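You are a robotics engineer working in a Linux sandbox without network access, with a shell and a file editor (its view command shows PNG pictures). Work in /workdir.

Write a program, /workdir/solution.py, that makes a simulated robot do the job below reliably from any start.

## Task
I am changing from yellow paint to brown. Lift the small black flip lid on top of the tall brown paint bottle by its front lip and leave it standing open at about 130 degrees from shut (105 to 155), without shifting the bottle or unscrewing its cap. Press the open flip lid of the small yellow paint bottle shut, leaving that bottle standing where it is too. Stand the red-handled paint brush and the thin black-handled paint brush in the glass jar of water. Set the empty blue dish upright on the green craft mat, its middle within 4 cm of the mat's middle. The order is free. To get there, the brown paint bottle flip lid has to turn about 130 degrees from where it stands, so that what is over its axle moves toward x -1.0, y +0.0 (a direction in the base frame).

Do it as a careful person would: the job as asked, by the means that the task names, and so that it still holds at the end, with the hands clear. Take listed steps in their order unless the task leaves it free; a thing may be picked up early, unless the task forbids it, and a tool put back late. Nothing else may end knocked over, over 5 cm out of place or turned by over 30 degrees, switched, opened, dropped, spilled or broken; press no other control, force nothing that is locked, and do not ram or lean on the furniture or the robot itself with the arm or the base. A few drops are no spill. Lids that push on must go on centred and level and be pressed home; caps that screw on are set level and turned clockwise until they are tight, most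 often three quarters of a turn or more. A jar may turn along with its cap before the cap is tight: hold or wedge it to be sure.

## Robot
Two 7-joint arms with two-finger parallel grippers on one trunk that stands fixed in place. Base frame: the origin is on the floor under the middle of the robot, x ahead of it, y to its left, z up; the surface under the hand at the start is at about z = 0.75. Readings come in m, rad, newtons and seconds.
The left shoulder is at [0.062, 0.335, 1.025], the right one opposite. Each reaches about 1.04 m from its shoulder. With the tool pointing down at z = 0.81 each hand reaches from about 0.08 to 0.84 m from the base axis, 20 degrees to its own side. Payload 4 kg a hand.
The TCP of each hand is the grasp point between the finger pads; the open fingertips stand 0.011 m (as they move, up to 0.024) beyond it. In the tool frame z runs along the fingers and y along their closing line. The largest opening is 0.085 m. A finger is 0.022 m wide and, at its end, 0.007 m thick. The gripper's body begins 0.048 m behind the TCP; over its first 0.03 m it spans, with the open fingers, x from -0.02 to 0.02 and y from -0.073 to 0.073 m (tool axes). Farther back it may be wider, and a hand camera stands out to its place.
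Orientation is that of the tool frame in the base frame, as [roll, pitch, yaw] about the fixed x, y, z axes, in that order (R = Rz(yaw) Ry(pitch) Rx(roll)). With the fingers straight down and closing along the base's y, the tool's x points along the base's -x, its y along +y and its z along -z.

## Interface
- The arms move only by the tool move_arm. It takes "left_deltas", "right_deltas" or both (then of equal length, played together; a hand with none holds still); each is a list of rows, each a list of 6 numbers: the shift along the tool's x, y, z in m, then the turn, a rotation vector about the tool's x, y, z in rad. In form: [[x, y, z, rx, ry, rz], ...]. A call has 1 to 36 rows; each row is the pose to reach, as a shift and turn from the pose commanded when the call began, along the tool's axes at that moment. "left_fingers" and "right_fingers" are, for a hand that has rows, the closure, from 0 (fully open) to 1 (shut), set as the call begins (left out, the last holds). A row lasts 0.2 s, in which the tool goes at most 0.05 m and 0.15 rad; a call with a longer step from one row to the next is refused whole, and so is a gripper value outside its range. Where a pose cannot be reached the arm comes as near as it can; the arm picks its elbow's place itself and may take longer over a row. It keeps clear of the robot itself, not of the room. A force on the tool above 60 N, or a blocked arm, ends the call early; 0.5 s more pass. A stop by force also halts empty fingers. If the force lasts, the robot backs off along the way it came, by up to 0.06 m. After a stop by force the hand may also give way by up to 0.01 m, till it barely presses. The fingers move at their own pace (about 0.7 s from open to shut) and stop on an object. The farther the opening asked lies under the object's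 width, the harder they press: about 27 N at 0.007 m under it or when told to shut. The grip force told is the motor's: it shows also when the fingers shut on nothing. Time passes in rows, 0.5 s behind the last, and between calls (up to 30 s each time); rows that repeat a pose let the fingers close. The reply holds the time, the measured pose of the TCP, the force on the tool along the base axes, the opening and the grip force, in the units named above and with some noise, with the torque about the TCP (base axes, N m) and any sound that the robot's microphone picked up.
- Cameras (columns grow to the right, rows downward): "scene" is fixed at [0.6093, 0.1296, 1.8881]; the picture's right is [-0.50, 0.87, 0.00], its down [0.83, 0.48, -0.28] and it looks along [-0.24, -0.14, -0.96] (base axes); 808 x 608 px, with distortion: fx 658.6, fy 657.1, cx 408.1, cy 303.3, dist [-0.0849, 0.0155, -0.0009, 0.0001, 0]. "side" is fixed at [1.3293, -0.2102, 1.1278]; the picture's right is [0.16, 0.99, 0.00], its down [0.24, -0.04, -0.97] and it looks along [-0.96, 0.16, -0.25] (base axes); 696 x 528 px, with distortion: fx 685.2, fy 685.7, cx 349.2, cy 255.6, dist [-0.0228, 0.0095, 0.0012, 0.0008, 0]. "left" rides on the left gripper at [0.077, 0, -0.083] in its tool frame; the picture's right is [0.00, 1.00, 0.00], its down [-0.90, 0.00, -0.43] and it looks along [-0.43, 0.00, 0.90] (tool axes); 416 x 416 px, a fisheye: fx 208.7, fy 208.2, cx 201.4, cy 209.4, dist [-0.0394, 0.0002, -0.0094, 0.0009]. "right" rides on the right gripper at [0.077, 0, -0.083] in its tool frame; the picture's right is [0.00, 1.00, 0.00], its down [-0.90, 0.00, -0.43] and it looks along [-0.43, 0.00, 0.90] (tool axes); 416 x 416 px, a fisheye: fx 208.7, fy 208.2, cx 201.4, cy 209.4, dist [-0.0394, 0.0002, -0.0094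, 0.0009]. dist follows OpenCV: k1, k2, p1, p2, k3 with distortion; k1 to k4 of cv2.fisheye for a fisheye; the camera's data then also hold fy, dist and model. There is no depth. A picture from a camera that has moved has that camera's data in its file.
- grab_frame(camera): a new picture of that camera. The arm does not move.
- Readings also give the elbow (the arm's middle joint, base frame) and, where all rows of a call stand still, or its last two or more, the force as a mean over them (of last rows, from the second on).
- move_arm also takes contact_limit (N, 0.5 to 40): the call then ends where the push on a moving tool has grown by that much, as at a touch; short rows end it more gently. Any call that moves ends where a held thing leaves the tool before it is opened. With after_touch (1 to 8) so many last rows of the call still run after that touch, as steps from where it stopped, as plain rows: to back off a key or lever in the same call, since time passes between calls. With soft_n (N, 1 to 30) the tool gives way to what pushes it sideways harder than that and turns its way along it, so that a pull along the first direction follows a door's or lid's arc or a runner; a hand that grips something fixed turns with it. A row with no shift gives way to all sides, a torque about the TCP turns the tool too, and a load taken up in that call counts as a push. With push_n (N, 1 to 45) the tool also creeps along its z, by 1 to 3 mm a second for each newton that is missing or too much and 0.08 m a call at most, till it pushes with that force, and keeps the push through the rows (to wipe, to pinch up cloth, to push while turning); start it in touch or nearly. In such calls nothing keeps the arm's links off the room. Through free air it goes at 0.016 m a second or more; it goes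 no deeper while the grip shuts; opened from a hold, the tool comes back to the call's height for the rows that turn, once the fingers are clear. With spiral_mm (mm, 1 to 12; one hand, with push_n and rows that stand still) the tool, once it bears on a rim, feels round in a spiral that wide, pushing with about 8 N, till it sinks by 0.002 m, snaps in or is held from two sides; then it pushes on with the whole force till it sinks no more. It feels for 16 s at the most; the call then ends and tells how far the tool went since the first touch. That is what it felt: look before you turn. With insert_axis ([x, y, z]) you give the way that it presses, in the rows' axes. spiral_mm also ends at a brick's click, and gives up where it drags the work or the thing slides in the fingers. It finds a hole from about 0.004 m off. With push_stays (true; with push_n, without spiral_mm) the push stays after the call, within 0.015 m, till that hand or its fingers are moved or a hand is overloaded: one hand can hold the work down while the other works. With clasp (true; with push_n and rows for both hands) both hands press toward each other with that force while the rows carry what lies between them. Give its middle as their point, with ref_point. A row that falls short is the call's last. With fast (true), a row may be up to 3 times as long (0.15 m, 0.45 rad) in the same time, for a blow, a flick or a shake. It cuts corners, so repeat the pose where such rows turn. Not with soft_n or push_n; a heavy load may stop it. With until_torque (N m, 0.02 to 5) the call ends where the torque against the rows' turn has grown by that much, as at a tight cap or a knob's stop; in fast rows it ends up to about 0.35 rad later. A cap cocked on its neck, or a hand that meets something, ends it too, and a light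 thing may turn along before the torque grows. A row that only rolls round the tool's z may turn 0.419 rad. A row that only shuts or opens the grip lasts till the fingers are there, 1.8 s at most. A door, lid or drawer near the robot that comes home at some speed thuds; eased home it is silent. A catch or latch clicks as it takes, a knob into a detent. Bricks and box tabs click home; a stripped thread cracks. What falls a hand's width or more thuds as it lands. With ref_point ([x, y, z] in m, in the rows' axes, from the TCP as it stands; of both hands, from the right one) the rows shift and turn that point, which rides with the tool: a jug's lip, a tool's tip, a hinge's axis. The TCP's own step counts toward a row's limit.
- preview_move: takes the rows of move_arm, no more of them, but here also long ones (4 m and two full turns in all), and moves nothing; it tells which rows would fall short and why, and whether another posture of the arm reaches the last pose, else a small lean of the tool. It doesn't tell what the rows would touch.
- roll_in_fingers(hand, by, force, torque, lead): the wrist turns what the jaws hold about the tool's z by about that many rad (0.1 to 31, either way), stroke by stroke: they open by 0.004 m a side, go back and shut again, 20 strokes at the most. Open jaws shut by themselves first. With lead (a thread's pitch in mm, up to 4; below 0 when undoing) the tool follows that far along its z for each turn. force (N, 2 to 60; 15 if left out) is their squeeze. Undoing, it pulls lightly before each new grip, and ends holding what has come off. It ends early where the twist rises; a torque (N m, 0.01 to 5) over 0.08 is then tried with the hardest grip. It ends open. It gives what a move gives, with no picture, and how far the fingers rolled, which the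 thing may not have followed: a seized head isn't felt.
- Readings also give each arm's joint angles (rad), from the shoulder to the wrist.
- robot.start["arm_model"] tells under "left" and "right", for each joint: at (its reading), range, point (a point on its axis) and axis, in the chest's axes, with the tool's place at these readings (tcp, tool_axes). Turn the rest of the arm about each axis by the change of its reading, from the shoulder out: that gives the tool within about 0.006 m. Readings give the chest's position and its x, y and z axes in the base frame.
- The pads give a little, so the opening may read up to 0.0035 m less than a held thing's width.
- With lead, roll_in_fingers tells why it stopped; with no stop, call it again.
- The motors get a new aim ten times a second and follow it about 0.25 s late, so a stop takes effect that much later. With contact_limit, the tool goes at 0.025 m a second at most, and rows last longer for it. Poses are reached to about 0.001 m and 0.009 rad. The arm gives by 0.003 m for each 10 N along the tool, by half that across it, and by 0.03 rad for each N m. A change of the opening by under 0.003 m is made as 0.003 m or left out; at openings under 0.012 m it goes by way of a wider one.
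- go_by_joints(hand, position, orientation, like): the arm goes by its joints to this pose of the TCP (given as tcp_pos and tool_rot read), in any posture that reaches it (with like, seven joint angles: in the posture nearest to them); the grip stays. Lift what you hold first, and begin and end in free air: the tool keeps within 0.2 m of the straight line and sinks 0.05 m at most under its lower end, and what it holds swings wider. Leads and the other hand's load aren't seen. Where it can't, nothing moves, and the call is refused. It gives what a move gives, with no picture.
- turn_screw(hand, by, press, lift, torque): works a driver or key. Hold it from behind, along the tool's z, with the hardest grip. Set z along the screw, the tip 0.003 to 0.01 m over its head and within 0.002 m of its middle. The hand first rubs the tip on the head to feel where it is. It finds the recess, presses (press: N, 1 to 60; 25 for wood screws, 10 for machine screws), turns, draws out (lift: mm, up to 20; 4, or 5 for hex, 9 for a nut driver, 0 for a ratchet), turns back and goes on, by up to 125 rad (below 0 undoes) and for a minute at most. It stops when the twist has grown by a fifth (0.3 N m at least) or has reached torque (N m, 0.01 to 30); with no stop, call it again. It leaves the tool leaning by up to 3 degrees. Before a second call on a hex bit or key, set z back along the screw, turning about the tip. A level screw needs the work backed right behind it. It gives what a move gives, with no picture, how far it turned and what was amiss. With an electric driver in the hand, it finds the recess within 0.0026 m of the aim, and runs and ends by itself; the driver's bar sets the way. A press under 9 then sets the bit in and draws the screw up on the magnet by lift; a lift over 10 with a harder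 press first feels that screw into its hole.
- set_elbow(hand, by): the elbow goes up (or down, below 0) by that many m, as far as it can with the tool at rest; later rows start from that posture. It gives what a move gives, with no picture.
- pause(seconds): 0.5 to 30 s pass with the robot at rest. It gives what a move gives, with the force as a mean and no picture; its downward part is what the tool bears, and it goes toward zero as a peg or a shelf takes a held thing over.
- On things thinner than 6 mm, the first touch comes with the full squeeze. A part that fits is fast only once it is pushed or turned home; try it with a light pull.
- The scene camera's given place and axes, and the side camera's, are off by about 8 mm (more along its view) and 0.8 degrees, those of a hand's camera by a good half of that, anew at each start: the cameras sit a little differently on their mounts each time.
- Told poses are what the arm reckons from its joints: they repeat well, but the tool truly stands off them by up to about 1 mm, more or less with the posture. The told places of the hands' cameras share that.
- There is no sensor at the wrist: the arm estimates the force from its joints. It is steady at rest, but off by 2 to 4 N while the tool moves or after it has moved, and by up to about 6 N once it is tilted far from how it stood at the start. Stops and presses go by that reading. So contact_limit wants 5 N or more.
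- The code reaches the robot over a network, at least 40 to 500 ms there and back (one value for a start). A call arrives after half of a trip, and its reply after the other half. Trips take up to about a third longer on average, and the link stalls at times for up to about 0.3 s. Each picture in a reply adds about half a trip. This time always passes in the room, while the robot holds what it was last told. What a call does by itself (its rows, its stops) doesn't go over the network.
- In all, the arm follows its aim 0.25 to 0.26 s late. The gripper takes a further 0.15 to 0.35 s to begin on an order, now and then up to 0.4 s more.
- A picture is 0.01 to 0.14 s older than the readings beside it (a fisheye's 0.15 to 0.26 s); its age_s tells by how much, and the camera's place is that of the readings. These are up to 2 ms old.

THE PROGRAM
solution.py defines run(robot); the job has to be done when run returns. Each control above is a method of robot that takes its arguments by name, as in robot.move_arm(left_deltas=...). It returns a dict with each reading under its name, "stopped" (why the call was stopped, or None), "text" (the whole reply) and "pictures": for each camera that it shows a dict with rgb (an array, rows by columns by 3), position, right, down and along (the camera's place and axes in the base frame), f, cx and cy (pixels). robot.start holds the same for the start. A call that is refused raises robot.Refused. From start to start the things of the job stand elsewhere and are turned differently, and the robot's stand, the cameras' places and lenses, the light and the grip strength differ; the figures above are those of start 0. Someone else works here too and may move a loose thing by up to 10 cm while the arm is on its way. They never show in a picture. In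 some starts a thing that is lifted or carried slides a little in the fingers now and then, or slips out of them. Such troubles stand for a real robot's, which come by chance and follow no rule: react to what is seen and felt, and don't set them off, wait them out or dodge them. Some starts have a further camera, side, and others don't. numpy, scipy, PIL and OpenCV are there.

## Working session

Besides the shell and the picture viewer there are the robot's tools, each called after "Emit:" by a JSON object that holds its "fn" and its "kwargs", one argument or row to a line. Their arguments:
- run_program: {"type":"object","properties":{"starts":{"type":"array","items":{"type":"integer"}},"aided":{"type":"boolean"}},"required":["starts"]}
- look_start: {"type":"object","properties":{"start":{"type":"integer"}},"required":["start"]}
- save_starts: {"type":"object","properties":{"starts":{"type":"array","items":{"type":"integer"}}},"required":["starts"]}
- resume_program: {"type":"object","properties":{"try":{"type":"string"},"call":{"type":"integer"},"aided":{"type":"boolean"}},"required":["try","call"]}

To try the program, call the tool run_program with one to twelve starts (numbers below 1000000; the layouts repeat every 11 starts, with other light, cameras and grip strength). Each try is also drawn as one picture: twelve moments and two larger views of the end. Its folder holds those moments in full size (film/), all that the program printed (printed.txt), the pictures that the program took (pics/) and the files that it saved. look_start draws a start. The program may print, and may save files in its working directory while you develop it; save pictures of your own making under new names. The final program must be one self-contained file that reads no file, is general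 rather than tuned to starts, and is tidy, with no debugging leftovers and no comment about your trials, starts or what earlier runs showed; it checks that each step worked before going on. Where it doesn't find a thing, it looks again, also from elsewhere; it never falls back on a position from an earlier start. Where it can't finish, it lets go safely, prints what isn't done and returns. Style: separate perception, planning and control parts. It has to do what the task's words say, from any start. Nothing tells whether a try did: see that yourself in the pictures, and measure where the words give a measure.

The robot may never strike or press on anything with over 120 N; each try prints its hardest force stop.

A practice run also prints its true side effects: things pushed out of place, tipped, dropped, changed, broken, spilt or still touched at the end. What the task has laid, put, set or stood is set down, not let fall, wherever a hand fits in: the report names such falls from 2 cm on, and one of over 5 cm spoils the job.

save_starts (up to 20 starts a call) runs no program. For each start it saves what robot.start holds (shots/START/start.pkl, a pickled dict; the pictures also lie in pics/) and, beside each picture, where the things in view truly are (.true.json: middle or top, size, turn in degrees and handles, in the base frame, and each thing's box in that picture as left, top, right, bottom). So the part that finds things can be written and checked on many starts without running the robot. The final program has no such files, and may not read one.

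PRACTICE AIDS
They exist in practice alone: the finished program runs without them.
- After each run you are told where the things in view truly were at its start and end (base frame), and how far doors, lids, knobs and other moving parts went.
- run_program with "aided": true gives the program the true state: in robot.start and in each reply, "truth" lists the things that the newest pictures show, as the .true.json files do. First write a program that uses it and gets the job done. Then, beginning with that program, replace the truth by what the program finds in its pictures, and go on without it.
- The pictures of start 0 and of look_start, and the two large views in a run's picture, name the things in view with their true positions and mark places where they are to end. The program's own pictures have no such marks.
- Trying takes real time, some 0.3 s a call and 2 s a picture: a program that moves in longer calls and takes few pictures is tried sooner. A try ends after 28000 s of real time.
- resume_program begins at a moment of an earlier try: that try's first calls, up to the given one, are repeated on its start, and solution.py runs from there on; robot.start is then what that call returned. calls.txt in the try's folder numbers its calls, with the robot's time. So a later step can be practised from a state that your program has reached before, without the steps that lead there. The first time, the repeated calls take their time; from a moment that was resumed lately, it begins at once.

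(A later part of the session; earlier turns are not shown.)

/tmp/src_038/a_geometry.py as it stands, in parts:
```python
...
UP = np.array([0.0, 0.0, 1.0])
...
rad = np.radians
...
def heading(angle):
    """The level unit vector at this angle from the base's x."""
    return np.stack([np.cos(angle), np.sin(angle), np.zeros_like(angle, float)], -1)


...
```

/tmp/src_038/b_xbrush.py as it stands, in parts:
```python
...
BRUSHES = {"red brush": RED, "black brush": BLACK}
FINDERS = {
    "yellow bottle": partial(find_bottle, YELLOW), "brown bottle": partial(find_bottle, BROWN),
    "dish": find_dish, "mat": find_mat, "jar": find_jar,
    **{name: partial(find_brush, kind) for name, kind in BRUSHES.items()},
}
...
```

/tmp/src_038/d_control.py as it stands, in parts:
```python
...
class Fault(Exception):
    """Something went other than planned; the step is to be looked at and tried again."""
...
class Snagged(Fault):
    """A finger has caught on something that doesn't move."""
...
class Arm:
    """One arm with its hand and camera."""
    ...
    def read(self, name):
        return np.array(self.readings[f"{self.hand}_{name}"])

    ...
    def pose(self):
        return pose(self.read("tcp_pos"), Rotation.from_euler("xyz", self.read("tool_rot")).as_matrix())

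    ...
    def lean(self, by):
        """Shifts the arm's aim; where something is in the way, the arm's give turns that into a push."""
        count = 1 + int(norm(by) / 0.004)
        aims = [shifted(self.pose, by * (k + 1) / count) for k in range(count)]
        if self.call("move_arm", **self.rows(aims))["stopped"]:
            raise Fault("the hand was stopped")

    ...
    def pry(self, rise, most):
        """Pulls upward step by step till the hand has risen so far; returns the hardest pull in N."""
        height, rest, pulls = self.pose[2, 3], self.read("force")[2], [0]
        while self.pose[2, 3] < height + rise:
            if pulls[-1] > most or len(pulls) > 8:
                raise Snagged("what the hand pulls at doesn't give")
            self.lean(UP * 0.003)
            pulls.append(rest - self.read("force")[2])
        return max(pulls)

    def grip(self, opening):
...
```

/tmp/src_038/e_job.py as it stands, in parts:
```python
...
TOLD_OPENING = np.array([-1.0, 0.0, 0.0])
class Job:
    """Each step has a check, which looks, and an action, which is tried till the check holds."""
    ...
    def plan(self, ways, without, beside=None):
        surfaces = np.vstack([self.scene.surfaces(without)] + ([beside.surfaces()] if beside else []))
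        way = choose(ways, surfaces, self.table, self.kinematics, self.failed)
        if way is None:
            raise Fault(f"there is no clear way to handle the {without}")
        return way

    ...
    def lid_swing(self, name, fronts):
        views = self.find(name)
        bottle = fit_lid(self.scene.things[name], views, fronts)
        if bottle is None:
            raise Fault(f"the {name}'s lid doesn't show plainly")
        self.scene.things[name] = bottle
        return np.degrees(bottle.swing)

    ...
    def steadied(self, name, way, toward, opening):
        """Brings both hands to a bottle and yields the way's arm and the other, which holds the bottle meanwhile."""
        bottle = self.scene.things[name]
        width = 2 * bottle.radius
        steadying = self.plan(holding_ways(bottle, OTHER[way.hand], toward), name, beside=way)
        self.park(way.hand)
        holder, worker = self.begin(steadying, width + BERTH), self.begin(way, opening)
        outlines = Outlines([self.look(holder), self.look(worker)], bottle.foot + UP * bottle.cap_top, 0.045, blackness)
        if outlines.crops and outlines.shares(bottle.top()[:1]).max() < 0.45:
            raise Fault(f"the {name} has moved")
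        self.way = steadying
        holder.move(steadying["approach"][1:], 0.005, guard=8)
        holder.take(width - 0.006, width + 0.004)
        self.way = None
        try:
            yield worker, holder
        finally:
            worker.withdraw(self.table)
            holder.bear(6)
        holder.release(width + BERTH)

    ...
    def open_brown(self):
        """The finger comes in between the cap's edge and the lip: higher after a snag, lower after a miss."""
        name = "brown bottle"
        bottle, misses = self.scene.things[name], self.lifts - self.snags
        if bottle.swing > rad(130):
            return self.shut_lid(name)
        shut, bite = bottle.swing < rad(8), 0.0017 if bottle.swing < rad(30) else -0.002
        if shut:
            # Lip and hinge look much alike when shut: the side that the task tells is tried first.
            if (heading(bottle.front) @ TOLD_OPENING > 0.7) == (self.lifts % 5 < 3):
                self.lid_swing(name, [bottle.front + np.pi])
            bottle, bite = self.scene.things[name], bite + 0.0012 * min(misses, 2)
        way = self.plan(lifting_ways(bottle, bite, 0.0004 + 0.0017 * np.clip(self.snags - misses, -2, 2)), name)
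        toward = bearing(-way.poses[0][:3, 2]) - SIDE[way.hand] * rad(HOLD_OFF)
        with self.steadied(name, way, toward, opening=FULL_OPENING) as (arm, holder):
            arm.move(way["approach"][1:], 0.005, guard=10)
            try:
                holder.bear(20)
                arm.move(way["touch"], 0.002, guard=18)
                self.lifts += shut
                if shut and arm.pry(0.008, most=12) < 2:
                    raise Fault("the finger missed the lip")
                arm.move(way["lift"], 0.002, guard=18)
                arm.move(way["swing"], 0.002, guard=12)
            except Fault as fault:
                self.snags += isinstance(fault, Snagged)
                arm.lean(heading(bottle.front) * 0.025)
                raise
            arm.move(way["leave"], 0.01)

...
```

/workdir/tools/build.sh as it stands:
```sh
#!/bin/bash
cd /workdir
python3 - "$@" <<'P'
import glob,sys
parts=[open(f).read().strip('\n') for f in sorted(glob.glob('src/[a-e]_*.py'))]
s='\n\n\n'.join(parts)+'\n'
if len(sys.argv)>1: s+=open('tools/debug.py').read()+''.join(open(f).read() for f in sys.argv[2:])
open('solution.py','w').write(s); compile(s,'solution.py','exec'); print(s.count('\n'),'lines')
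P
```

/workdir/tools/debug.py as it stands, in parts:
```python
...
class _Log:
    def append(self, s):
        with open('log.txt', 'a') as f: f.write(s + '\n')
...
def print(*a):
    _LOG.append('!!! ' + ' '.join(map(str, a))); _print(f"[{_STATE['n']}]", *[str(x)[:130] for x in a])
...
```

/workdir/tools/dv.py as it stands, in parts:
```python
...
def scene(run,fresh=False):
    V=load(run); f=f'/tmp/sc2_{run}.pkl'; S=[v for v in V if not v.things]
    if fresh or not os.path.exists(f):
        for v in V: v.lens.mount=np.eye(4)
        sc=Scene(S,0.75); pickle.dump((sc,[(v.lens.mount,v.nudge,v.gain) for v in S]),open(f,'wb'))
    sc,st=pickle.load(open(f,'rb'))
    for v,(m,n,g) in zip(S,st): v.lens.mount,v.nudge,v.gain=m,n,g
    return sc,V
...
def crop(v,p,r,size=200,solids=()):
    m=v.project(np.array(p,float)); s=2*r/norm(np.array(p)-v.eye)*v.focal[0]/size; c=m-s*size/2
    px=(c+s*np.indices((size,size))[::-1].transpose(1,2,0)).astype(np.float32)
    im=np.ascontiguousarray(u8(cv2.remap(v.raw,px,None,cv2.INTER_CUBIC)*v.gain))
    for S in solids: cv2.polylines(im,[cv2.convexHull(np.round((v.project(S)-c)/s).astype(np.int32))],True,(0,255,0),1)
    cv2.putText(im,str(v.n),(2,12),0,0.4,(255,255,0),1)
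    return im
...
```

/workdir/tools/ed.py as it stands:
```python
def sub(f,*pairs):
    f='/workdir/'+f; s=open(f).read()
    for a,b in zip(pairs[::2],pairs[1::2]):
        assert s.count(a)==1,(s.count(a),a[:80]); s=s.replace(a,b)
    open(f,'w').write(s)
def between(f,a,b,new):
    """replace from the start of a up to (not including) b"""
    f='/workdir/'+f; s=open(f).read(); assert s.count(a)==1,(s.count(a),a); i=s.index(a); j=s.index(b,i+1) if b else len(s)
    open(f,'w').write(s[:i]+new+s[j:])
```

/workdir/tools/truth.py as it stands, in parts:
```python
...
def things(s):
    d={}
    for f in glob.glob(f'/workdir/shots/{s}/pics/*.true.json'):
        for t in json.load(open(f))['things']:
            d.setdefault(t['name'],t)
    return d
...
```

View /tmp/m178.png

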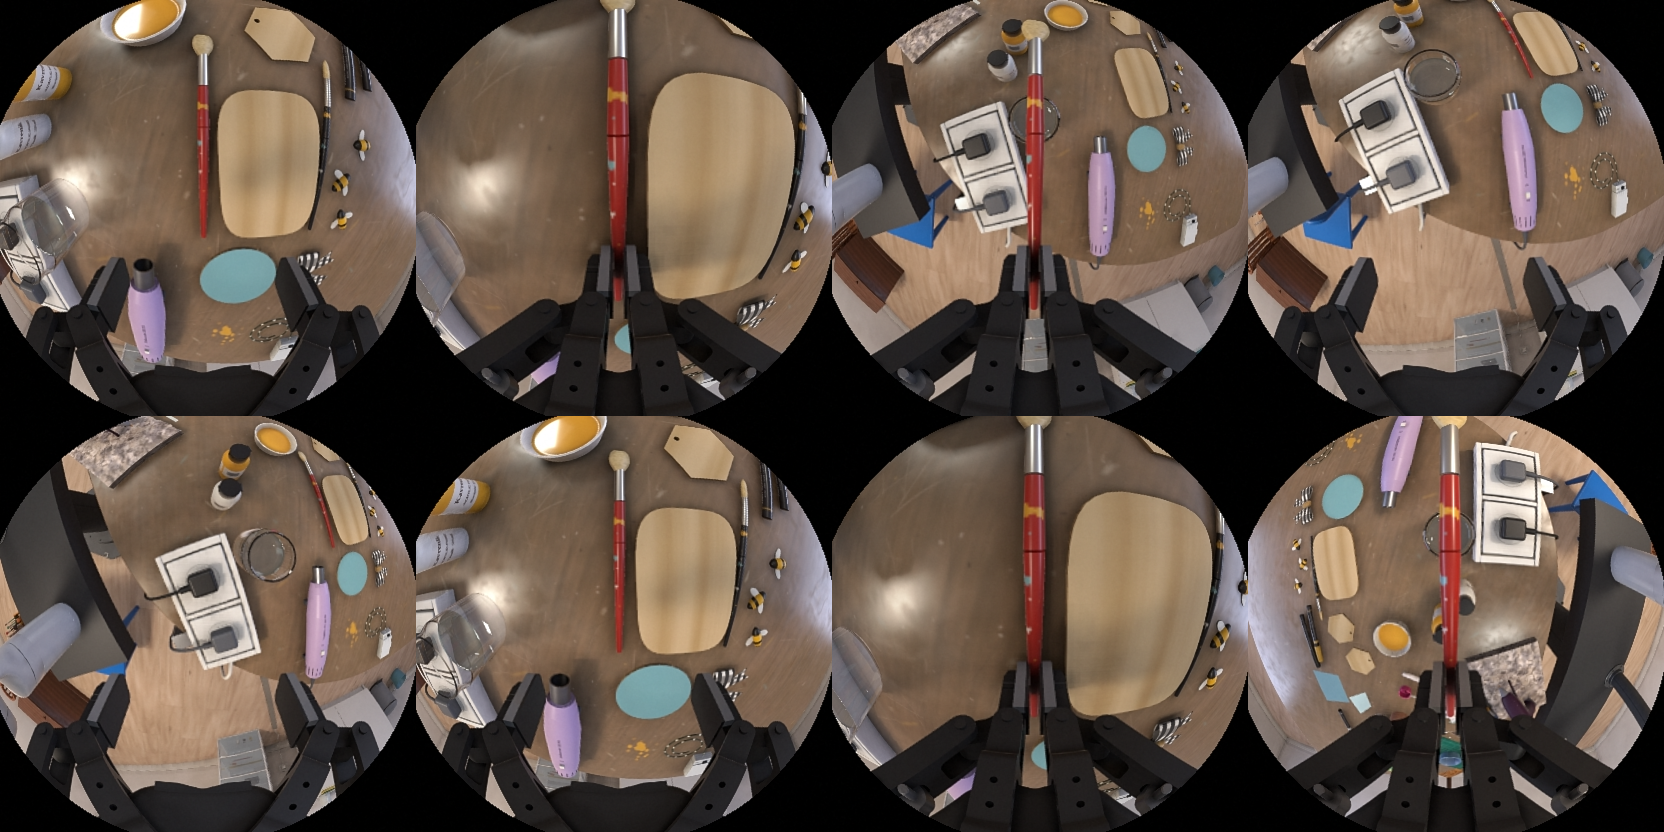

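```bash
cd /workdir; python3 - <<'P'
from PIL import Image
W=Image.new('RGB',(400*4,400*2))
for j,(s,names) in enumerate(((172,['254_left','257_left','260_left','264_left']),(175,['254_left','257_left','260_left','263_left']))):
    for i,n in enumerate(names):
        m=Image.open(f'/workdir/runs/039_start{s}/pics/{n}.png').convert('RGB').crop((110,10,310,210)).resize((400,400),Image.LANCZOS)
        W.paste(m,(400*i,400*j))
W.save('/tmp/m172.png')
P
```

```text
(no output)
```

View /tmp/m172.png

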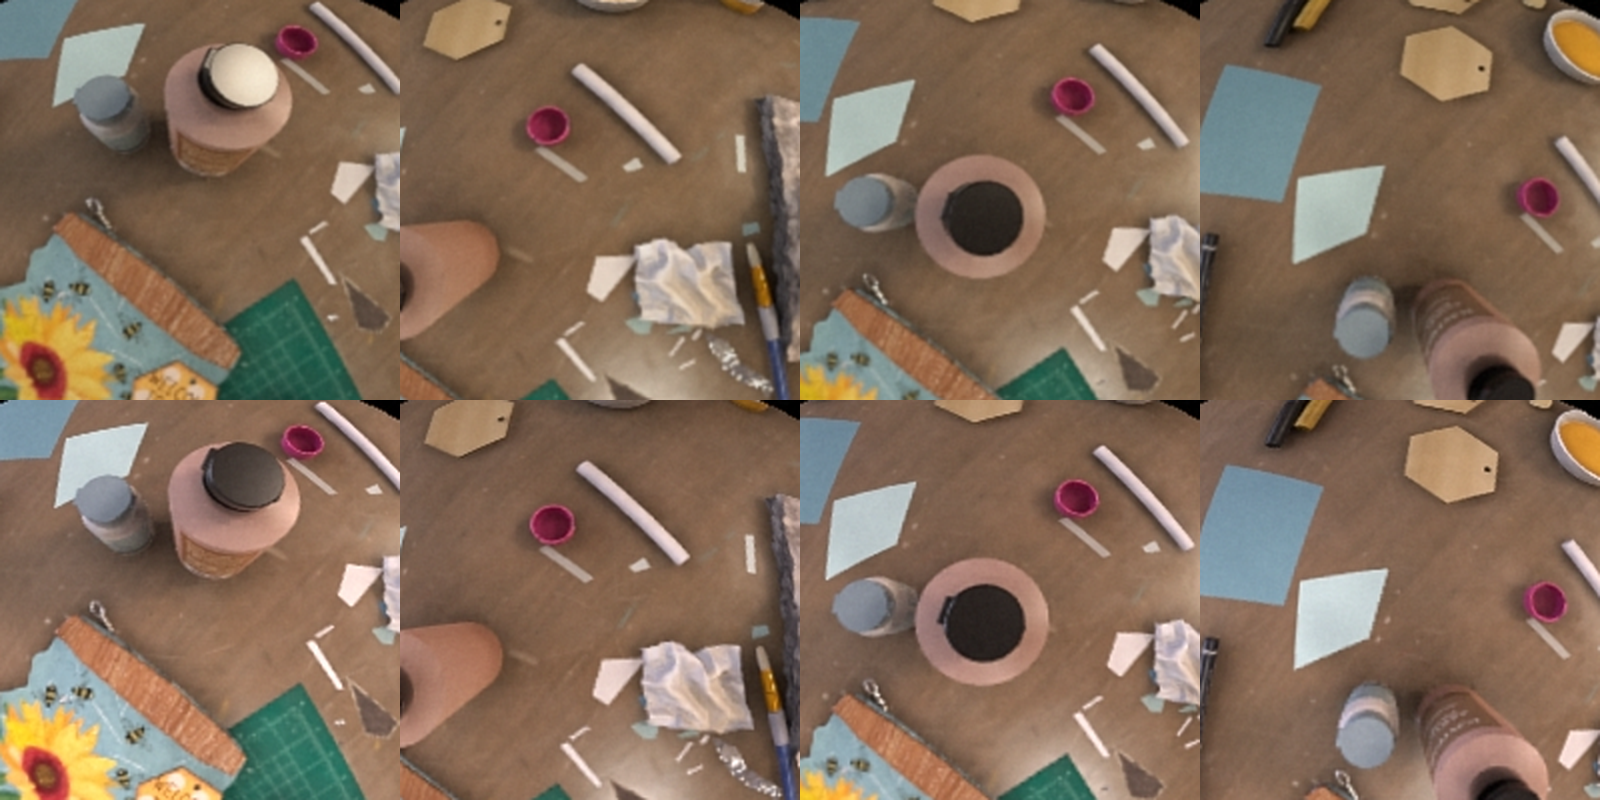

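```bash
cd /workdir && python3 - <<'P'
import sys; sys.path.insert(0,'tools')
from ed import sub
sub('src/e_job.py','''        shut, bite = bottle.swing < rad(8), 0.0017 if bottle.swing < rad(30) else -0.002
        if shut:
            # Lip and hinge look much alike when shut: the side that the task tells is tried first.
            if (heading(bottle.front) @ TOLD_OPENING > 0.7) == (self.lifts % 5 < 3):
                self.lid_swing(name, [bottle.front + np.pi])
            bottle, bite = self.scene.things[name], bite + 0.0012 * min(misses, 2)
        way = self.plan(lifting_ways(bottle, bite, 0.0004 + 0.0017 * np.clip(self.snags - misses, -2, 2)), name)
''','''        shut, bite, height = bottle.swing < rad(8), 0.0017 if bottle.swing < rad(30) else -0.002, 0.0015
        if shut:
            # Lip and hinge look much alike when shut: the side that the task tells is tried first.
            if (heading(bottle.front) @ TOLD_OPENING > 0.7) == (self.lifts % 5 < 3):
                self.lid_swing(name, [bottle.front + np.pi])
            bottle, bite = self.scene.things[name], bite + 0.0012 * min(misses, 2)
            height = 0.0004 + 0.0017 * np.clip(self.snags - misses, -2, 2)
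        way = self.plan(lifting_ways(bottle, bite, height), name)
''')
sub('src/e_job.py','''                if shut and arm.pry(0.008, most=12) < 2:
                    raise Fault("the finger missed the lip")
''','''                arm.pry(0.008, most=12)
''')
sub('src/e_job.py','''                self.snags += isinstance(fault, Snagged)
''','''                self.snags += shut and isinstance(fault, Snagged)
''')
sub('src/d_control.py','''        """Pulls upward step by step till the hand has risen so far; returns the hardest pull in N."""
        height, rest, pulls = self.pose[2, 3], self.read("force")[2], [0]
        while self.pose[2, 3] < height + rise:
            if pulls[-1] > most or len(pulls) > 8:
                raise Snagged("what the hand pulls at doesn't give")
            self.lean(UP * 0.003)
            pulls.append(rest - self.read("force")[2])
        return max(pulls)
''','''        """Pulls upward step by step, with about this many N at most, till the hand has risen so far."""
        height, rest = self.pose[2, 3], self.read("force")[2]
        for _ in range(8):
            self.lean(UP * 0.003)
            if self.pose[2, 3] >= height + rise:
                return
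            if rest - self.read("force")[2] > most:
                break
        raise Snagged("what the hand pulls at doesn't give")
''')
P
sed -n 158,187p src/e_job.py
cat > /tmp/x_b3.py <<'P'

ATTEMPTS, ROUNDS = 6, 1
for _n in BRUSHES: del FINDERS[_n]
_init = Job.__init__
_M=[0,0]
def _i(self, robot):
    _init(self, robot); self.steps = {k: v for k, v in self.steps.items() if 'brown' in k}
    _M[0] = int(abs(robot.start['left_tcp_pos'][0])*1e4) % 2
    print('mode', ['high','ajar'][_M[0]])
Job.__init__ = _i
_lw = lifting_ways
def lifting_ways(bottle, bite, height):
    print('swing %.0f bite %.4f height %.4f' % (np.degrees(bottle.swing), bite, height))
    return _lw(bottle, bite, height + (0.007 if _M[0]==0 and _M[1]==0 else 0))
_pry = Arm.pry
def _p(self, rise, most):
    _M[1] += 1
    _pry(self, rise, most)
    if _M[0]==1 and _M[1]==1: raise Fault('forced stop')
Arm.pry = _p
P
tools/build.sh debug /tmp/x_b3.py
```

```text
    def open_brown(self):
        """The finger comes in between the cap's edge and the lip: higher after a snag, lower after a miss."""
        name = "brown bottle"
        bottle, misses = self.scene.things[name], self.lifts - self.snags
        if bottle.swing > rad(130):
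            return self.shut_lid(name)
        shut, bite, height = bottle.swing < rad(8), 0.0017 if bottle.swing < rad(30) else -0.002, 0.0015
        if shut:
            # Lip and hinge look much alike when shut: the side that the task tells is tried first.
            if (heading(bottle.front) @ TOLD_OPENING > 0.7) == (self.lifts % 5 < 3):
                self.lid_swing(name, [bottle.front + np.pi])
            bottle, bite = self.scene.things[name], bite + 0.0012 * min(misses, 2)
            height = 0.0004 + 0.0017 * np.clip(self.snags - misses, -2, 2)
        way = self.plan(lifting_ways(bottle, bite, height), name)
        toward = bearing(-way.poses[0][:3, 2]) - SIDE[way.hand] * rad(HOLD_OFF)
        with self.steadied(name, way, toward, opening=FULL_OPENING) as (arm, holder):
            arm.move(way["approach"][1:], 0.005, guard=10)
            try:
                holder.bear(20)
                arm.move(way["touch"], 0.002, guard=18)
                self.lifts += shut
                arm.pry(0.008, most=12)
                arm.move(way["lift"], 0.002, guard=18)
                arm.move(way["swing"], 0.002, guard=12)
            except Fault as fault:
                self.snags += shut and isinstance(fault, Snagged)
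                arm.lean(heading(bottle.front) * 0.025)
                raise
            arm.move(way["leave"], 0.01)

1991 lines
```

Emit:
{"fn": "run_program", "kwargs": {
  "starts": [149,131,145,144,130,172]
}}

```text
start 149: the program ran to its end; ended at 231 s after 110 calls; force stops 0; side effects: none; picture: runs/040_start149/film.png
truly, at the start (base frame, m): brown paint bottle flip lid middle [0.637, 0.101, 0.9], turned to -0.0 degrees (shut 0.0, open 165.0); flat paint brush middle [0.664, -0.275, 0.754], turned -180.0 degrees; brush water jar middle [0.525, -0.335, 0.797], turned 90.0 degrees; round paint brush middle [0.779, -0.275, 0.754], turned -179.0 degrees; blue mixing dish middle [0.605, -0.245, 0.764], turned 90.0 degrees; green craft mat middle [0.503, 0.301, 0.751], turned 145.0 degrees; yellow paint bottle flip lid middle [0.503, -0.203, 0.855], turned to 100.0 degrees (shut 0.0, open 165.0); white paint bottle flip lid middle [0.491, -0.245, 0.846], turned to -0.0 degrees (shut 0.0, open 165.0); white paint bottle cap middle [0.49, -0.245, 0.835], turned 75.0 degrees; loaded glue stick middle [0.337, 0.011, 0.881], slid to 0.0 (shut 0.0, open 0.055); yellow paint bottle cap middle [0.52, -0.2, 0.835], turned 100.0 degrees; brown paint bottle cap middle [0.637, 0.101, 0.889], turned 90.0 degrees; glue gun plug middle [0.412, -0.352, 0.789], turned 90.0 degrees; white paint bottle middle [0.49, -0.245, 0.794], turned 75.0 degrees; hot glue gun middle [0.354, -0.006, 0.827], turned 90.0 degrees; yellow paint bottle middle [0.52, -0.2, 0.794], turned 100.0 degrees
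truly, at the end (base frame, m): brown paint bottle flip lid middle [0.613, 0.1, 0.906], turned to 130.4 degrees (shut 0.0, open 165.0); flat paint brush middle [0.664, -0.275, 0.754], turned -180.0 degrees; brush water jar middle [0.525, -0.335, 0.797], turned 90.0 degrees; round paint brush middle [0.779, -0.275, 0.754], turned -179.0 degrees; blue mixing dish middle [0.605, -0.245, 0.764], turned 90.0 degrees; green craft mat middle [0.503, 0.301, 0.751], turned 145.0 degrees; yellow paint bottle flip lid middle [0.503, -0.203, 0.855], turned to 100.0 degrees (shut 0.0, open 165.0); heat tool plug middle [0.412, -0.448, 0.789], turned 90.0 degrees; glue gun plug middle [0.412, -0.352, 0.789], turned 90.0 degrees; heat tool switch middle [0.585, -0.539, 0.803], slid to 0.0 (shut 0.0, open 0.006)
truly, parts that move: brown paint bottle flip lid turns from 0 (shut) to 165 (open) degrees: -0 at the start, -0 to 130.4 on the way, 130.4 at the end; yellow paint bottle flip lid turns from 0 (shut) to 165 (open) degrees: 100 at the start, 100 to 100 on the way, 100 at the end; white paint bottle flip lid turns from 0 (shut) to 165 (open) degrees: -0 at the start, -0 to -0 on the way, -0 at the end; loaded glue stick slides from 0 (shut) to 55 (open) mm: 0 at the start, 0 to 0 on the way, 0 at the end; glue gun trigger turns from 0 (shut) to 20 (open) degrees: -0 at the start, -0 to -0 on the way, -0 at the end; glue gun switch slides from 0 (shut) to 5 (open) mm: -0 at the start, -0 to -0 on the way, -0 at the end; decoupage glue bottle flip lid turns from 0 (shut) to 165 (open) degrees: -0 at the start, -0 to -0 on the way, -0 at the end; heat tool switch slides from 0 (shut) to 6 (open) mm: 0 at the start, 0 to 0 on the way, 0 at the end
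[0] mode high
[64] swing 0 bite 0.0017 height 0.0004
[110] The job is done.
[110] real 258 cpu 45

start 131: the program ran to its end; ended at 292 s after 152 calls; force stops 0; side effects: none; picture: runs/040_start131/film.png
truly, at the start (base frame, m): brown paint bottle flip lid middle [0.537, 0.101, 0.9], turned to -0.0 degrees (shut 0.0, open 165.0); flat paint brush middle [0.564, -0.275, 0.754], turned -180.0 degrees; brush water jar middle [0.425, -0.335, 0.797], turned 90.0 degrees; round paint brush middle [0.679, -0.275, 0.754], turned -179.0 degrees; blue mixing dish middle [0.505, -0.245, 0.764], turned 90.0 degrees; green craft mat middle [0.403, 0.301, 0.751], turned 145.0 degrees; yellow paint bottle flip lid middle [0.403, -0.203, 0.855], turned to 100.0 degrees (shut 0.0, open 165.0); white paint bottle flip lid middle [0.391, -0.245, 0.846], turned to -0.0 degrees (shut 0.0, open 165.0); white paint bottle cap middle [0.39, -0.245, 0.835], turned 75.0 degrees; yellow paint bottle cap middle [0.42, -0.2, 0.835], turned 100.0 degrees; brown paint bottle cap middle [0.537, 0.101, 0.889], turned 90.0 degrees; white paint bottle middle [0.39, -0.245, 0.794], turned 75.0 degrees; yellow paint bottle middle [0.42, -0.2, 0.794], turned 100.0 degrees; glue gun plug middle [0.312, -0.352, 0.789], turned 90.0 degrees; heat tool plug middle [0.312, -0.448, 0.789], turned 90.0 degrees; yellow paint dish middle [0.515, -0.155, 0.764], turned 90.0 degrees
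truly, at the end (base frame, m): brown paint bottle flip lid middle [0.513, 0.1, 0.906], turned to 129.2 degrees (shut 0.0, open 165.0); flat paint brush middle [0.564, -0.275, 0.754], turned -180.0 degrees; brush water jar middle [0.425, -0.335, 0.797], turned 90.0 degrees; round paint brush middle [0.679, -0.275, 0.754], turned -179.0 degrees; blue mixing dish middle [0.505, -0.245, 0.764], turned 90.0 degrees; green craft mat middle [0.403, 0.301, 0.751], turned 145.0 degrees; yellow paint bottle flip lid middle [0.403, -0.203, 0.855], turned to 100.0 degrees (shut 0.0, open 165.0); heat tool plug middle [0.312, -0.448, 0.789], turned 90.0 degrees; heat tool switch middle [0.485, -0.539, 0.803], slid to 0.0 (shut 0.0, open 0.006); glue gun plug middle [0.312, -0.352, 0.789], turned 90.0 degrees; craft heat tool middle [0.489, -0.511, 0.776], turned 82.0 degrees
truly, parts that move: brown paint bottle flip lid turns from 0 (shut) to 165 (open) degrees: -0 at the start, -0 to 129.2 on the way, 129.2 at the end; yellow paint bottle flip lid turns from 0 (shut) to 165 (open) degrees: 100 at the start, 100 to 100 on the way, 100 at the end; white paint bottle flip lid turns from 0 (shut) to 165 (open) degrees: -0 at the start, -0 to -0 on the way, -0 at the end; decoupage glue bottle flip lid turns from 0 (shut) to 165 (open) degrees: -0 at the start, -0 to -0 on the way, -0 at the end; loaded glue stick slides from 0 (shut) to 55 (open) mm: 0 at the start, 0 to 0 on the way, 0 at the end; heat tool switch slides from 0 (shut) to 6 (open) mm: 0 at the start, 0 to 0 on the way, 0 at the end; glue gun trigger turns from 0 (shut) to 20 (open) degrees: -0 at the start, -0 to -0 on the way, -0 at the end
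[0] mode ajar
[64] swing 0 bite 0.0017 height 0.0004
[88] Trying to open the brown bottle's lid: forced stop
[106] swing 9 bite 0.0017 height 0.0015
[152] The job is done.
[152] real 306 cpu 45

start 145: the program ran to its end; ended at 240 s after 110 calls; force stops 0; side effects: none; picture: runs/040_start145/film.png
truly, at the start (base frame, m): brown paint bottle flip lid middle [0.587, 0.101, 0.9], turned to -0.0 degrees (shut 0.0, open 165.0); flat paint brush middle [0.614, -0.275, 0.754], turned -180.0 degrees; brush water jar middle [0.461, -0.338, 0.797], turned 0.0 degrees; round paint brush middle [0.729, -0.275, 0.754], turned -179.0 degrees; blue mixing dish middle [0.555, -0.245, 0.764], turned 90.0 degrees; green craft mat middle [0.453, 0.301, 0.751], turned 145.0 degrees; yellow paint bottle flip lid middle [0.453, -0.203, 0.855], turned to 100.0 degrees (shut 0.0, open 165.0); brown paint bottle cap middle [0.587, 0.101, 0.889], turned 90.0 degrees; white paint bottle flip lid middle [0.441, -0.245, 0.846], turned to -0.0 degrees (shut 0.0, open 165.0); white paint bottle cap middle [0.44, -0.245, 0.835], turned 75.0 degrees; yellow paint bottle cap middle [0.47, -0.2, 0.835], turned 100.0 degrees; loaded glue stick middle [0.287, 0.011, 0.881], slid to 0.0 (shut 0.0, open 0.055); glue gun plug middle [0.362, -0.352, 0.789], turned 90.0 degrees; white paint bottle middle [0.44, -0.245, 0.794], turned 75.0 degrees; brown paint bottle middle [0.587, 0.101, 0.821], turned 90.0 degrees; heat tool plug middle [0.362, -0.448, 0.789], turned 90.0 degrees
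truly, at the end (base frame, m): brown paint bottle flip lid middle [0.562, 0.1, 0.905], turned to 131.7 degrees (shut 0.0, open 165.0); flat paint brush middle [0.614, -0.275, 0.754], turned -180.0 degrees; brush water jar middle [0.461, -0.338, 0.797], turned 0.0 degrees; round paint brush middle [0.729, -0.275, 0.754], turned -179.0 degrees; blue mixing dish middle [0.555, -0.245, 0.764], turned 90.0 degrees; green craft mat middle [0.453, 0.301, 0.751], turned 145.0 degrees; yellow paint bottle flip lid middle [0.453, -0.203, 0.855], turned to 100.0 degrees (shut 0.0, open 165.0); heat tool plug middle [0.362, -0.448, 0.789], turned 90.0 degrees; heat tool switch middle [0.535, -0.539, 0.803], slid to 0.0 (shut 0.0, open 0.006); glue gun plug middle [0.362, -0.352, 0.789], turned 90.0 degrees; craft heat tool middle [0.539, -0.511, 0.776], turned 82.0 degrees
truly, parts that move: brown paint bottle flip lid turns from 0 (shut) to 165 (open) degrees: -0 at the start, -0 to 131.7 on the way, 131.7 at the end; yellow paint bottle flip lid turns from 0 (shut) to 165 (open) degrees: 100 at the start, 100 to 100 on the way, 100 at the end; white paint bottle flip lid turns from 0 (shut) to 165 (open) degrees: -0 at the start, -0 to -0 on the way, -0 at the end; loaded glue stick slides from 0 (shut) to 55 (open) mm: 0 at the start, 0 to 0 on the way, 0 at the end; decoupage glue bottle flip lid turns from 0 (shut) to 165 (open) degrees: -0 at the start, -0 to -0 on the way, -0 at the end; glue gun trigger turns from 0 (shut) to 20 (open) degrees: -0 at the start, -0 to -0 on the way, -0 at the end; glue gun switch slides from 0 (shut) to 5 (open) mm: -0 at the start, -0 to -0 on the way, -0 at the end; heat tool switch slides from 0 (shut) to 6 (open) mm: 0 at the start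, 0 to 0 on the way, 0 at the end
[0] mode high
[64] swing 0 bite 0.0017 height 0.0004
[110] The job is done.
[110] real 262 cpu 44

start 144: the program ran to its end; ended at 319 s after 152 calls; force stops 0; side effects: none; picture: runs/040_start144/film.png
truly, at the start (base frame, m): brown paint bottle flip lid middle [0.537, 0.051, 0.9], turned to -0.0 degrees (shut 0.0, open 165.0); flat paint brush middle [0.564, -0.325, 0.754], turned -180.0 degrees; brush water jar middle [0.415, -0.373, 0.797], turned -82.0 degrees; round paint brush middle [0.679, -0.325, 0.754], turned -179.0 degrees; blue mixing dish middle [0.505, -0.295, 0.764], turned 90.0 degrees; green craft mat middle [0.403, 0.251, 0.751], turned 145.0 degrees; yellow paint bottle flip lid middle [0.403, -0.253, 0.855], turned to 100.0 degrees (shut 0.0, open 165.0); brown paint bottle cap middle [0.537, 0.051, 0.889], turned 90.0 degrees; white paint bottle flip lid middle [0.391, -0.295, 0.846], turned to -0.0 degrees (shut 0.0, open 165.0); white paint bottle cap middle [0.39, -0.295, 0.835], turned 75.0 degrees; yellow paint bottle cap middle [0.42, -0.25, 0.835], turned 100.0 degrees; white paint bottle middle [0.39, -0.295, 0.794], turned 75.0 degrees; decoupage glue bottle flip lid middle [0.596, 0.06, 0.842], turned to -0.0 degrees (shut 0.0, open 165.0); glue gun plug middle [0.312, -0.402, 0.789], turned 90.0 degrees; brown paint bottle middle [0.537, 0.051, 0.821], turned 90.0 degrees; yellow paint bottle middle [0.42, -0.25, 0.794], turned 100.0 degrees
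truly, at the end (base frame, m): brown paint bottle flip lid middle [0.512, 0.053, 0.906], turned to 127.2 degrees (shut 0.0, open 165.0); flat paint brush middle [0.564, -0.325, 0.754], turned -180.0 degrees; brush water jar middle [0.415, -0.373, 0.797], turned -82.0 degrees; round paint brush middle [0.679, -0.325, 0.754], turned -179.0 degrees; blue mixing dish middle [0.505, -0.295, 0.764], turned 90.0 degrees; green craft mat middle [0.403, 0.251, 0.751], turned 145.0 degrees; yellow paint bottle flip lid middle [0.403, -0.253, 0.855], turned to 100.0 degrees (shut 0.0, open 165.0); heat tool plug middle [0.312, -0.498, 0.789], turned 90.0 degrees; glue gun plug middle [0.312, -0.402, 0.789], turned 90.0 degrees; heat tool switch middle [0.485, -0.589, 0.803], slid to 0.0 (shut 0.0, open 0.006); craft heat tool middle [0.489, -0.561, 0.776], turned 82.0 degrees; white paint bottle flip lid middle [0.391, -0.295, 0.846], turned to -0.0 degrees (shut 0.0, open 165.0); white paint bottle cap middle [0.39, -0.295, 0.835], turned 75.0 degrees
truly, parts that move: brown paint bottle flip lid turns from 0 (shut) to 165 (open) degrees: -0 at the start, -0 to 127.2 on the way, 127.2 at the end; yellow paint bottle flip lid turns from 0 (shut) to 165 (open) degrees: 100 at the start, 100 to 100 on the way, 100 at the end; white paint bottle flip lid turns from 0 (shut) to 165 (open) degrees: -0 at the start, -0 to -0 on the way, -0 at the end; decoupage glue bottle flip lid turns from 0 (shut) to 165 (open) degrees: -0 at the start, -0 to -0 on the way, -0 at the end; heat tool switch slides from 0 (shut) to 6 (open) mm: 0 at the start, 0 to 0 on the way, 0 at the end; loaded glue stick slides from 0 (shut) to 55 (open) mm: 0 at the start, 0 to 0 on the way, 0 at the end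; glue gun trigger turns from 0 (shut) to 20 (open) degrees: -0 at the start, -0 to -0 on the way, -0 at the end
[0] mode ajar
[64] swing 0 bite 0.0017 height 0.0004
[90] Trying to open the brown bottle's lid: forced stop
[107] swing 4 bite 0.0029 height -0.0013
[152] The job is done.
[152] real 320 cpu 46

start 130: the program ran to its end; ended at 355 s after 152 calls; force stops 0; side effects: none; picture: runs/040_start130/film.png
truly, at the start (base frame, m): brown paint bottle flip lid middle [0.587, 0.151, 0.9], turned to -0.0 degrees (shut 0.0, open 165.0); flat paint brush middle [0.614, -0.225, 0.754], turned -180.0 degrees; brush water jar middle [0.475, -0.285, 0.797], turned 90.0 degrees; round paint brush middle [0.729, -0.225, 0.754], turned -179.0 degrees; blue mixing dish middle [0.555, -0.195, 0.764], turned 90.0 degrees; green craft mat middle [0.453, 0.351, 0.751], turned 145.0 degrees; yellow paint bottle flip lid middle [0.453, -0.153, 0.855], turned to 100.0 degrees (shut 0.0, open 165.0); brown paint bottle cap middle [0.587, 0.151, 0.889], turned 90.0 degrees; loaded glue stick middle [0.287, 0.061, 0.881], slid to 0.0 (shut 0.0, open 0.055); white paint bottle flip lid middle [0.441, -0.195, 0.846], turned to -0.0 degrees (shut 0.0, open 165.0); white paint bottle cap middle [0.44, -0.195, 0.835], turned 75.0 degrees; yellow paint bottle cap middle [0.47, -0.15, 0.835], turned 100.0 degrees; hot glue gun middle [0.304, 0.044, 0.827], turned 90.0 degrees; brown paint bottle middle [0.587, 0.151, 0.821], turned 90.0 degrees; glue gun plug middle [0.362, -0.302, 0.789], turned 90.0 degrees; decoupage glue bottle flip lid middle [0.646, 0.16, 0.842], turned to -0.0 degrees (shut 0.0, open 165.0)
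truly, at the end (base frame, m): brown paint bottle flip lid middle [0.564, 0.149, 0.907], turned to 122.4 degrees (shut 0.0, open 165.0); flat paint brush middle [0.614, -0.225, 0.754], turned -180.0 degrees; brush water jar middle [0.475, -0.285, 0.797], turned 90.0 degrees; round paint brush middle [0.729, -0.225, 0.754], turned -179.0 degrees; blue mixing dish middle [0.555, -0.195, 0.764], turned 90.0 degrees; green craft mat middle [0.453, 0.351, 0.751], turned 145.0 degrees; yellow paint bottle flip lid middle [0.453, -0.153, 0.855], turned to 100.0 degrees (shut 0.0, open 165.0); heat tool plug middle [0.362, -0.398, 0.789], turned 90.0 degrees; heat tool switch middle [0.535, -0.489, 0.803], slid to 0.0 (shut 0.0, open 0.006); glue gun plug middle [0.362, -0.302, 0.789], turned 90.0 degrees; craft heat tool middle [0.539, -0.461, 0.776], turned 82.0 degrees
truly, parts that move: brown paint bottle flip lid turns from 0 (shut) to 165 (open) degrees: -0 at the start, -0 to 122.4 on the way, 122.4 at the end; yellow paint bottle flip lid turns from 0 (shut) to 165 (open) degrees: 100 at the start, 100 to 100 on the way, 100 at the end; loaded glue stick slides from 0 (shut) to 55 (open) mm: 0 at the start, 0 to 0 on the way, 0 at the end; white paint bottle flip lid turns from 0 (shut) to 165 (open) degrees: -0 at the start, -0 to -0 on the way, -0 at the end; decoupage glue bottle flip lid turns from 0 (shut) to 165 (open) degrees: -0 at the start, -0 to -0 on the way, -0 at the end; glue gun trigger turns from 0 (shut) to 20 (open) degrees: -0 at the start, -0 to -0 on the way, -0 at the end; glue gun switch slides from 0 (shut) to 5 (open) mm: -0 at the start, -0 to -0 on the way, -0 at the end; heat tool switch slides from 0 (shut) to 6 (open) mm: 0 at the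 start, 0 to 0 on the way, 0 at the end
[0] mode ajar
[64] swing 0 bite 0.0017 height 0.0004
[88] Trying to open the brown bottle's lid: forced stop
[106] swing 3 bite 0.0029 height -0.0013
[152] The job is done.
[152] real 339 cpu 46

start 172: the program ran to its end; ended at 322 s after 153 calls; force stops 0; side effects: none; picture: runs/040_start172/film.png
truly, at the start (base frame, m): brown paint bottle flip lid middle [0.537, 0.151, 0.9], turned to -0.0 degrees (shut 0.0, open 165.0); flat paint brush middle [0.564, -0.225, 0.754], turned -180.0 degrees; brush water jar middle [0.425, -0.285, 0.797], turned 90.0 degrees; round paint brush middle [0.679, -0.225, 0.754], turned -179.0 degrees; blue mixing dish middle [0.505, -0.195, 0.764], turned 90.0 degrees; green craft mat middle [0.403, 0.351, 0.751], turned 145.0 degrees; yellow paint bottle flip lid middle [0.403, -0.153, 0.855], turned to 100.0 degrees (shut 0.0, open 165.0); brown paint bottle cap middle [0.537, 0.151, 0.889], turned 90.0 degrees; white paint bottle flip lid middle [0.391, -0.195, 0.846], turned to -0.0 degrees (shut 0.0, open 165.0); white paint bottle cap middle [0.39, -0.195, 0.835], turned 75.0 degrees; yellow paint bottle cap middle [0.42, -0.15, 0.835], turned 100.0 degrees; brown paint bottle middle [0.537, 0.151, 0.821], turned 90.0 degrees; decoupage glue bottle flip lid middle [0.596, 0.16, 0.842], turned to -0.0 degrees (shut 0.0, open 165.0); loaded glue stick middle [0.237, 0.061, 0.881], slid to 0.0 (shut 0.0, open 0.055); decoupage glue bottle cap middle [0.595, 0.16, 0.832], turned 98.0 degrees; white paint bottle middle [0.39, -0.195, 0.794], turned 75.0 degrees
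truly, at the end (base frame, m): brown paint bottle flip lid middle [0.513, 0.149, 0.906], turned to 126.0 degrees (shut 0.0, open 165.0); flat paint brush middle [0.564, -0.225, 0.754], turned -180.0 degrees; brush water jar middle [0.425, -0.285, 0.797], turned 90.0 degrees; round paint brush middle [0.679, -0.225, 0.754], turned -179.0 degrees; blue mixing dish middle [0.505, -0.195, 0.764], turned 90.0 degrees; green craft mat middle [0.403, 0.351, 0.751], turned 145.0 degrees; yellow paint bottle flip lid middle [0.403, -0.153, 0.855], turned to 100.0 degrees (shut 0.0, open 165.0); heat tool plug middle [0.312, -0.398, 0.789], turned 90.0 degrees; heat tool switch middle [0.485, -0.489, 0.803], slid to 0.0 (shut 0.0, open 0.006); craft heat tool middle [0.489, -0.461, 0.776], turned 82.0 degrees; glue gun plug middle [0.312, -0.302, 0.789], turned 90.0 degrees
truly, parts that move: brown paint bottle flip lid turns from 0 (shut) to 165 (open) degrees: -0 at the start, -0 to 126 on the way, 126 at the end; yellow paint bottle flip lid turns from 0 (shut) to 165 (open) degrees: 100 at the start, 100 to 100 on the way, 100 at the end; white paint bottle flip lid turns from 0 (shut) to 165 (open) degrees: -0 at the start, -0 to -0 on the way, -0 at the end; decoupage glue bottle flip lid turns from 0 (shut) to 165 (open) degrees: -0 at the start, -0 to -0 on the way, -0 at the end; loaded glue stick slides from 0 (shut) to 55 (open) mm: 0 at the start, 0 to 0 on the way, 0 at the end; glue gun trigger turns from 0 (shut) to 20 (open) degrees: -0 at the start, -0 to -0 on the way, -0 at the end; heat tool switch slides from 0 (shut) to 6 (open) mm: 0 at the start, 0 to 0 on the way, 0 at the end; fairy light switch slides from 0 (shut) to 6 (open) mm: 0 at the start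, 0 to 0 on the way, 0 at the end
[0] mode ajar
[64] swing 0 bite 0.0017 height 0.0004
[89] Trying to open the brown bottle's lid: forced stop
[107] swing 8 bite 0.0017 height 0.0015
[153] The job is done.
[153] real 328 cpu 45
```

```bash
cd /workdir && python3 - <<'P'
import sys; sys.path.insert(0,'tools')
from ed import sub
sub('src/e_job.py','''        shut, bite, height = bottle.swing < rad(8), 0.0017 if bottle.swing < rad(30) else -0.002, 0.0015
''','''        shut = bottle.swing < rad(8)
        bite, height = 0.0017 if bottle.swing < rad(30) else -0.002, 0.0015
''')
sub('src/e_job.py','''            bottle, bite = self.scene.things[name], bite + 0.0012 * min(misses, 2)
            height = 0.0004 + 0.0017 * np.clip(self.snags - misses, -2, 2)
''','''            bottle = self.scene.things[name]
            bite += 0.0012 * min(misses, 2)
            height += 0.0017 * np.clip(self.snags - misses, -2, 2)
''')
P
tools/build.sh && awk 'length>120' solution.py | wc -l; diff /tmp/solution_038.py solution.py; cp solution.py /tmp/solution_041.py; md5sum solution.py
```

```text
1902 lines
0
1459,1463c1459,1461
<         """Pulls upward step by step till the hand has risen so far; returns the hardest pull in N."""
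<         height, rest, pulls = self.pose[2, 3], self.read("force")[2], [0]
<         while self.pose[2, 3] < height + rise:
<             if pulls[-1] > most or len(pulls) > 8:
<                 raise Snagged("what the hand pulls at doesn't give")
---
>         """Pulls upward step by step, with about this many N at most, till the hand has risen so far."""
>         height, rest = self.pose[2, 3], self.read("force")[2]
>         for _ in range(8):
1465,1466c1463,1467
<             pulls.append(rest - self.read("force")[2])
<         return max(pulls)
---
>             if self.pose[2, 3] >= height + rise:
>                 return
>             if rest - self.read("force")[2] > most:
>                 break
>         raise Snagged("what the hand pulls at doesn't give")
1719c1720,1721
<         shut, bite = bottle.swing < rad(8), 0.0017 if bottle.swing < rad(30) else -0.002
---
>         shut = bottle.swing < rad(8)
>         bite, height = 0.0017 if bottle.swing < rad(30) else -0.002, 0.0015
1724,1725c1726,1729
<             bottle, bite = self.scene.things[name], bite + 0.0012 * min(misses, 2)
<         way = self.plan(lifting_ways(bottle, bite, 0.0004 + 0.0017 * np.clip(self.snags - misses, -2, 2)), name)
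---
>             bottle = self.scene.things[name]
>             bite += 0.0012 * min(misses, 2)
>             height += 0.0017 * np.clip(self.snags - misses, -2, 2)
>         way = self.plan(lifting_ways(bottle, bite, height), name)
1733,1734c1737
<                 if shut and arm.pry(0.008, most=12) < 2:
<                     raise Fault("the finger missed the lip")
---
>                 arm.pry(0.008, most=12)
1738c1741
<                 self.snags += isinstance(fault, Snagged)
---
>                 self.snags += shut and isinstance(fault, Snagged)
ee883e15a3bed6588725d7e8f006a602  solution.py
```

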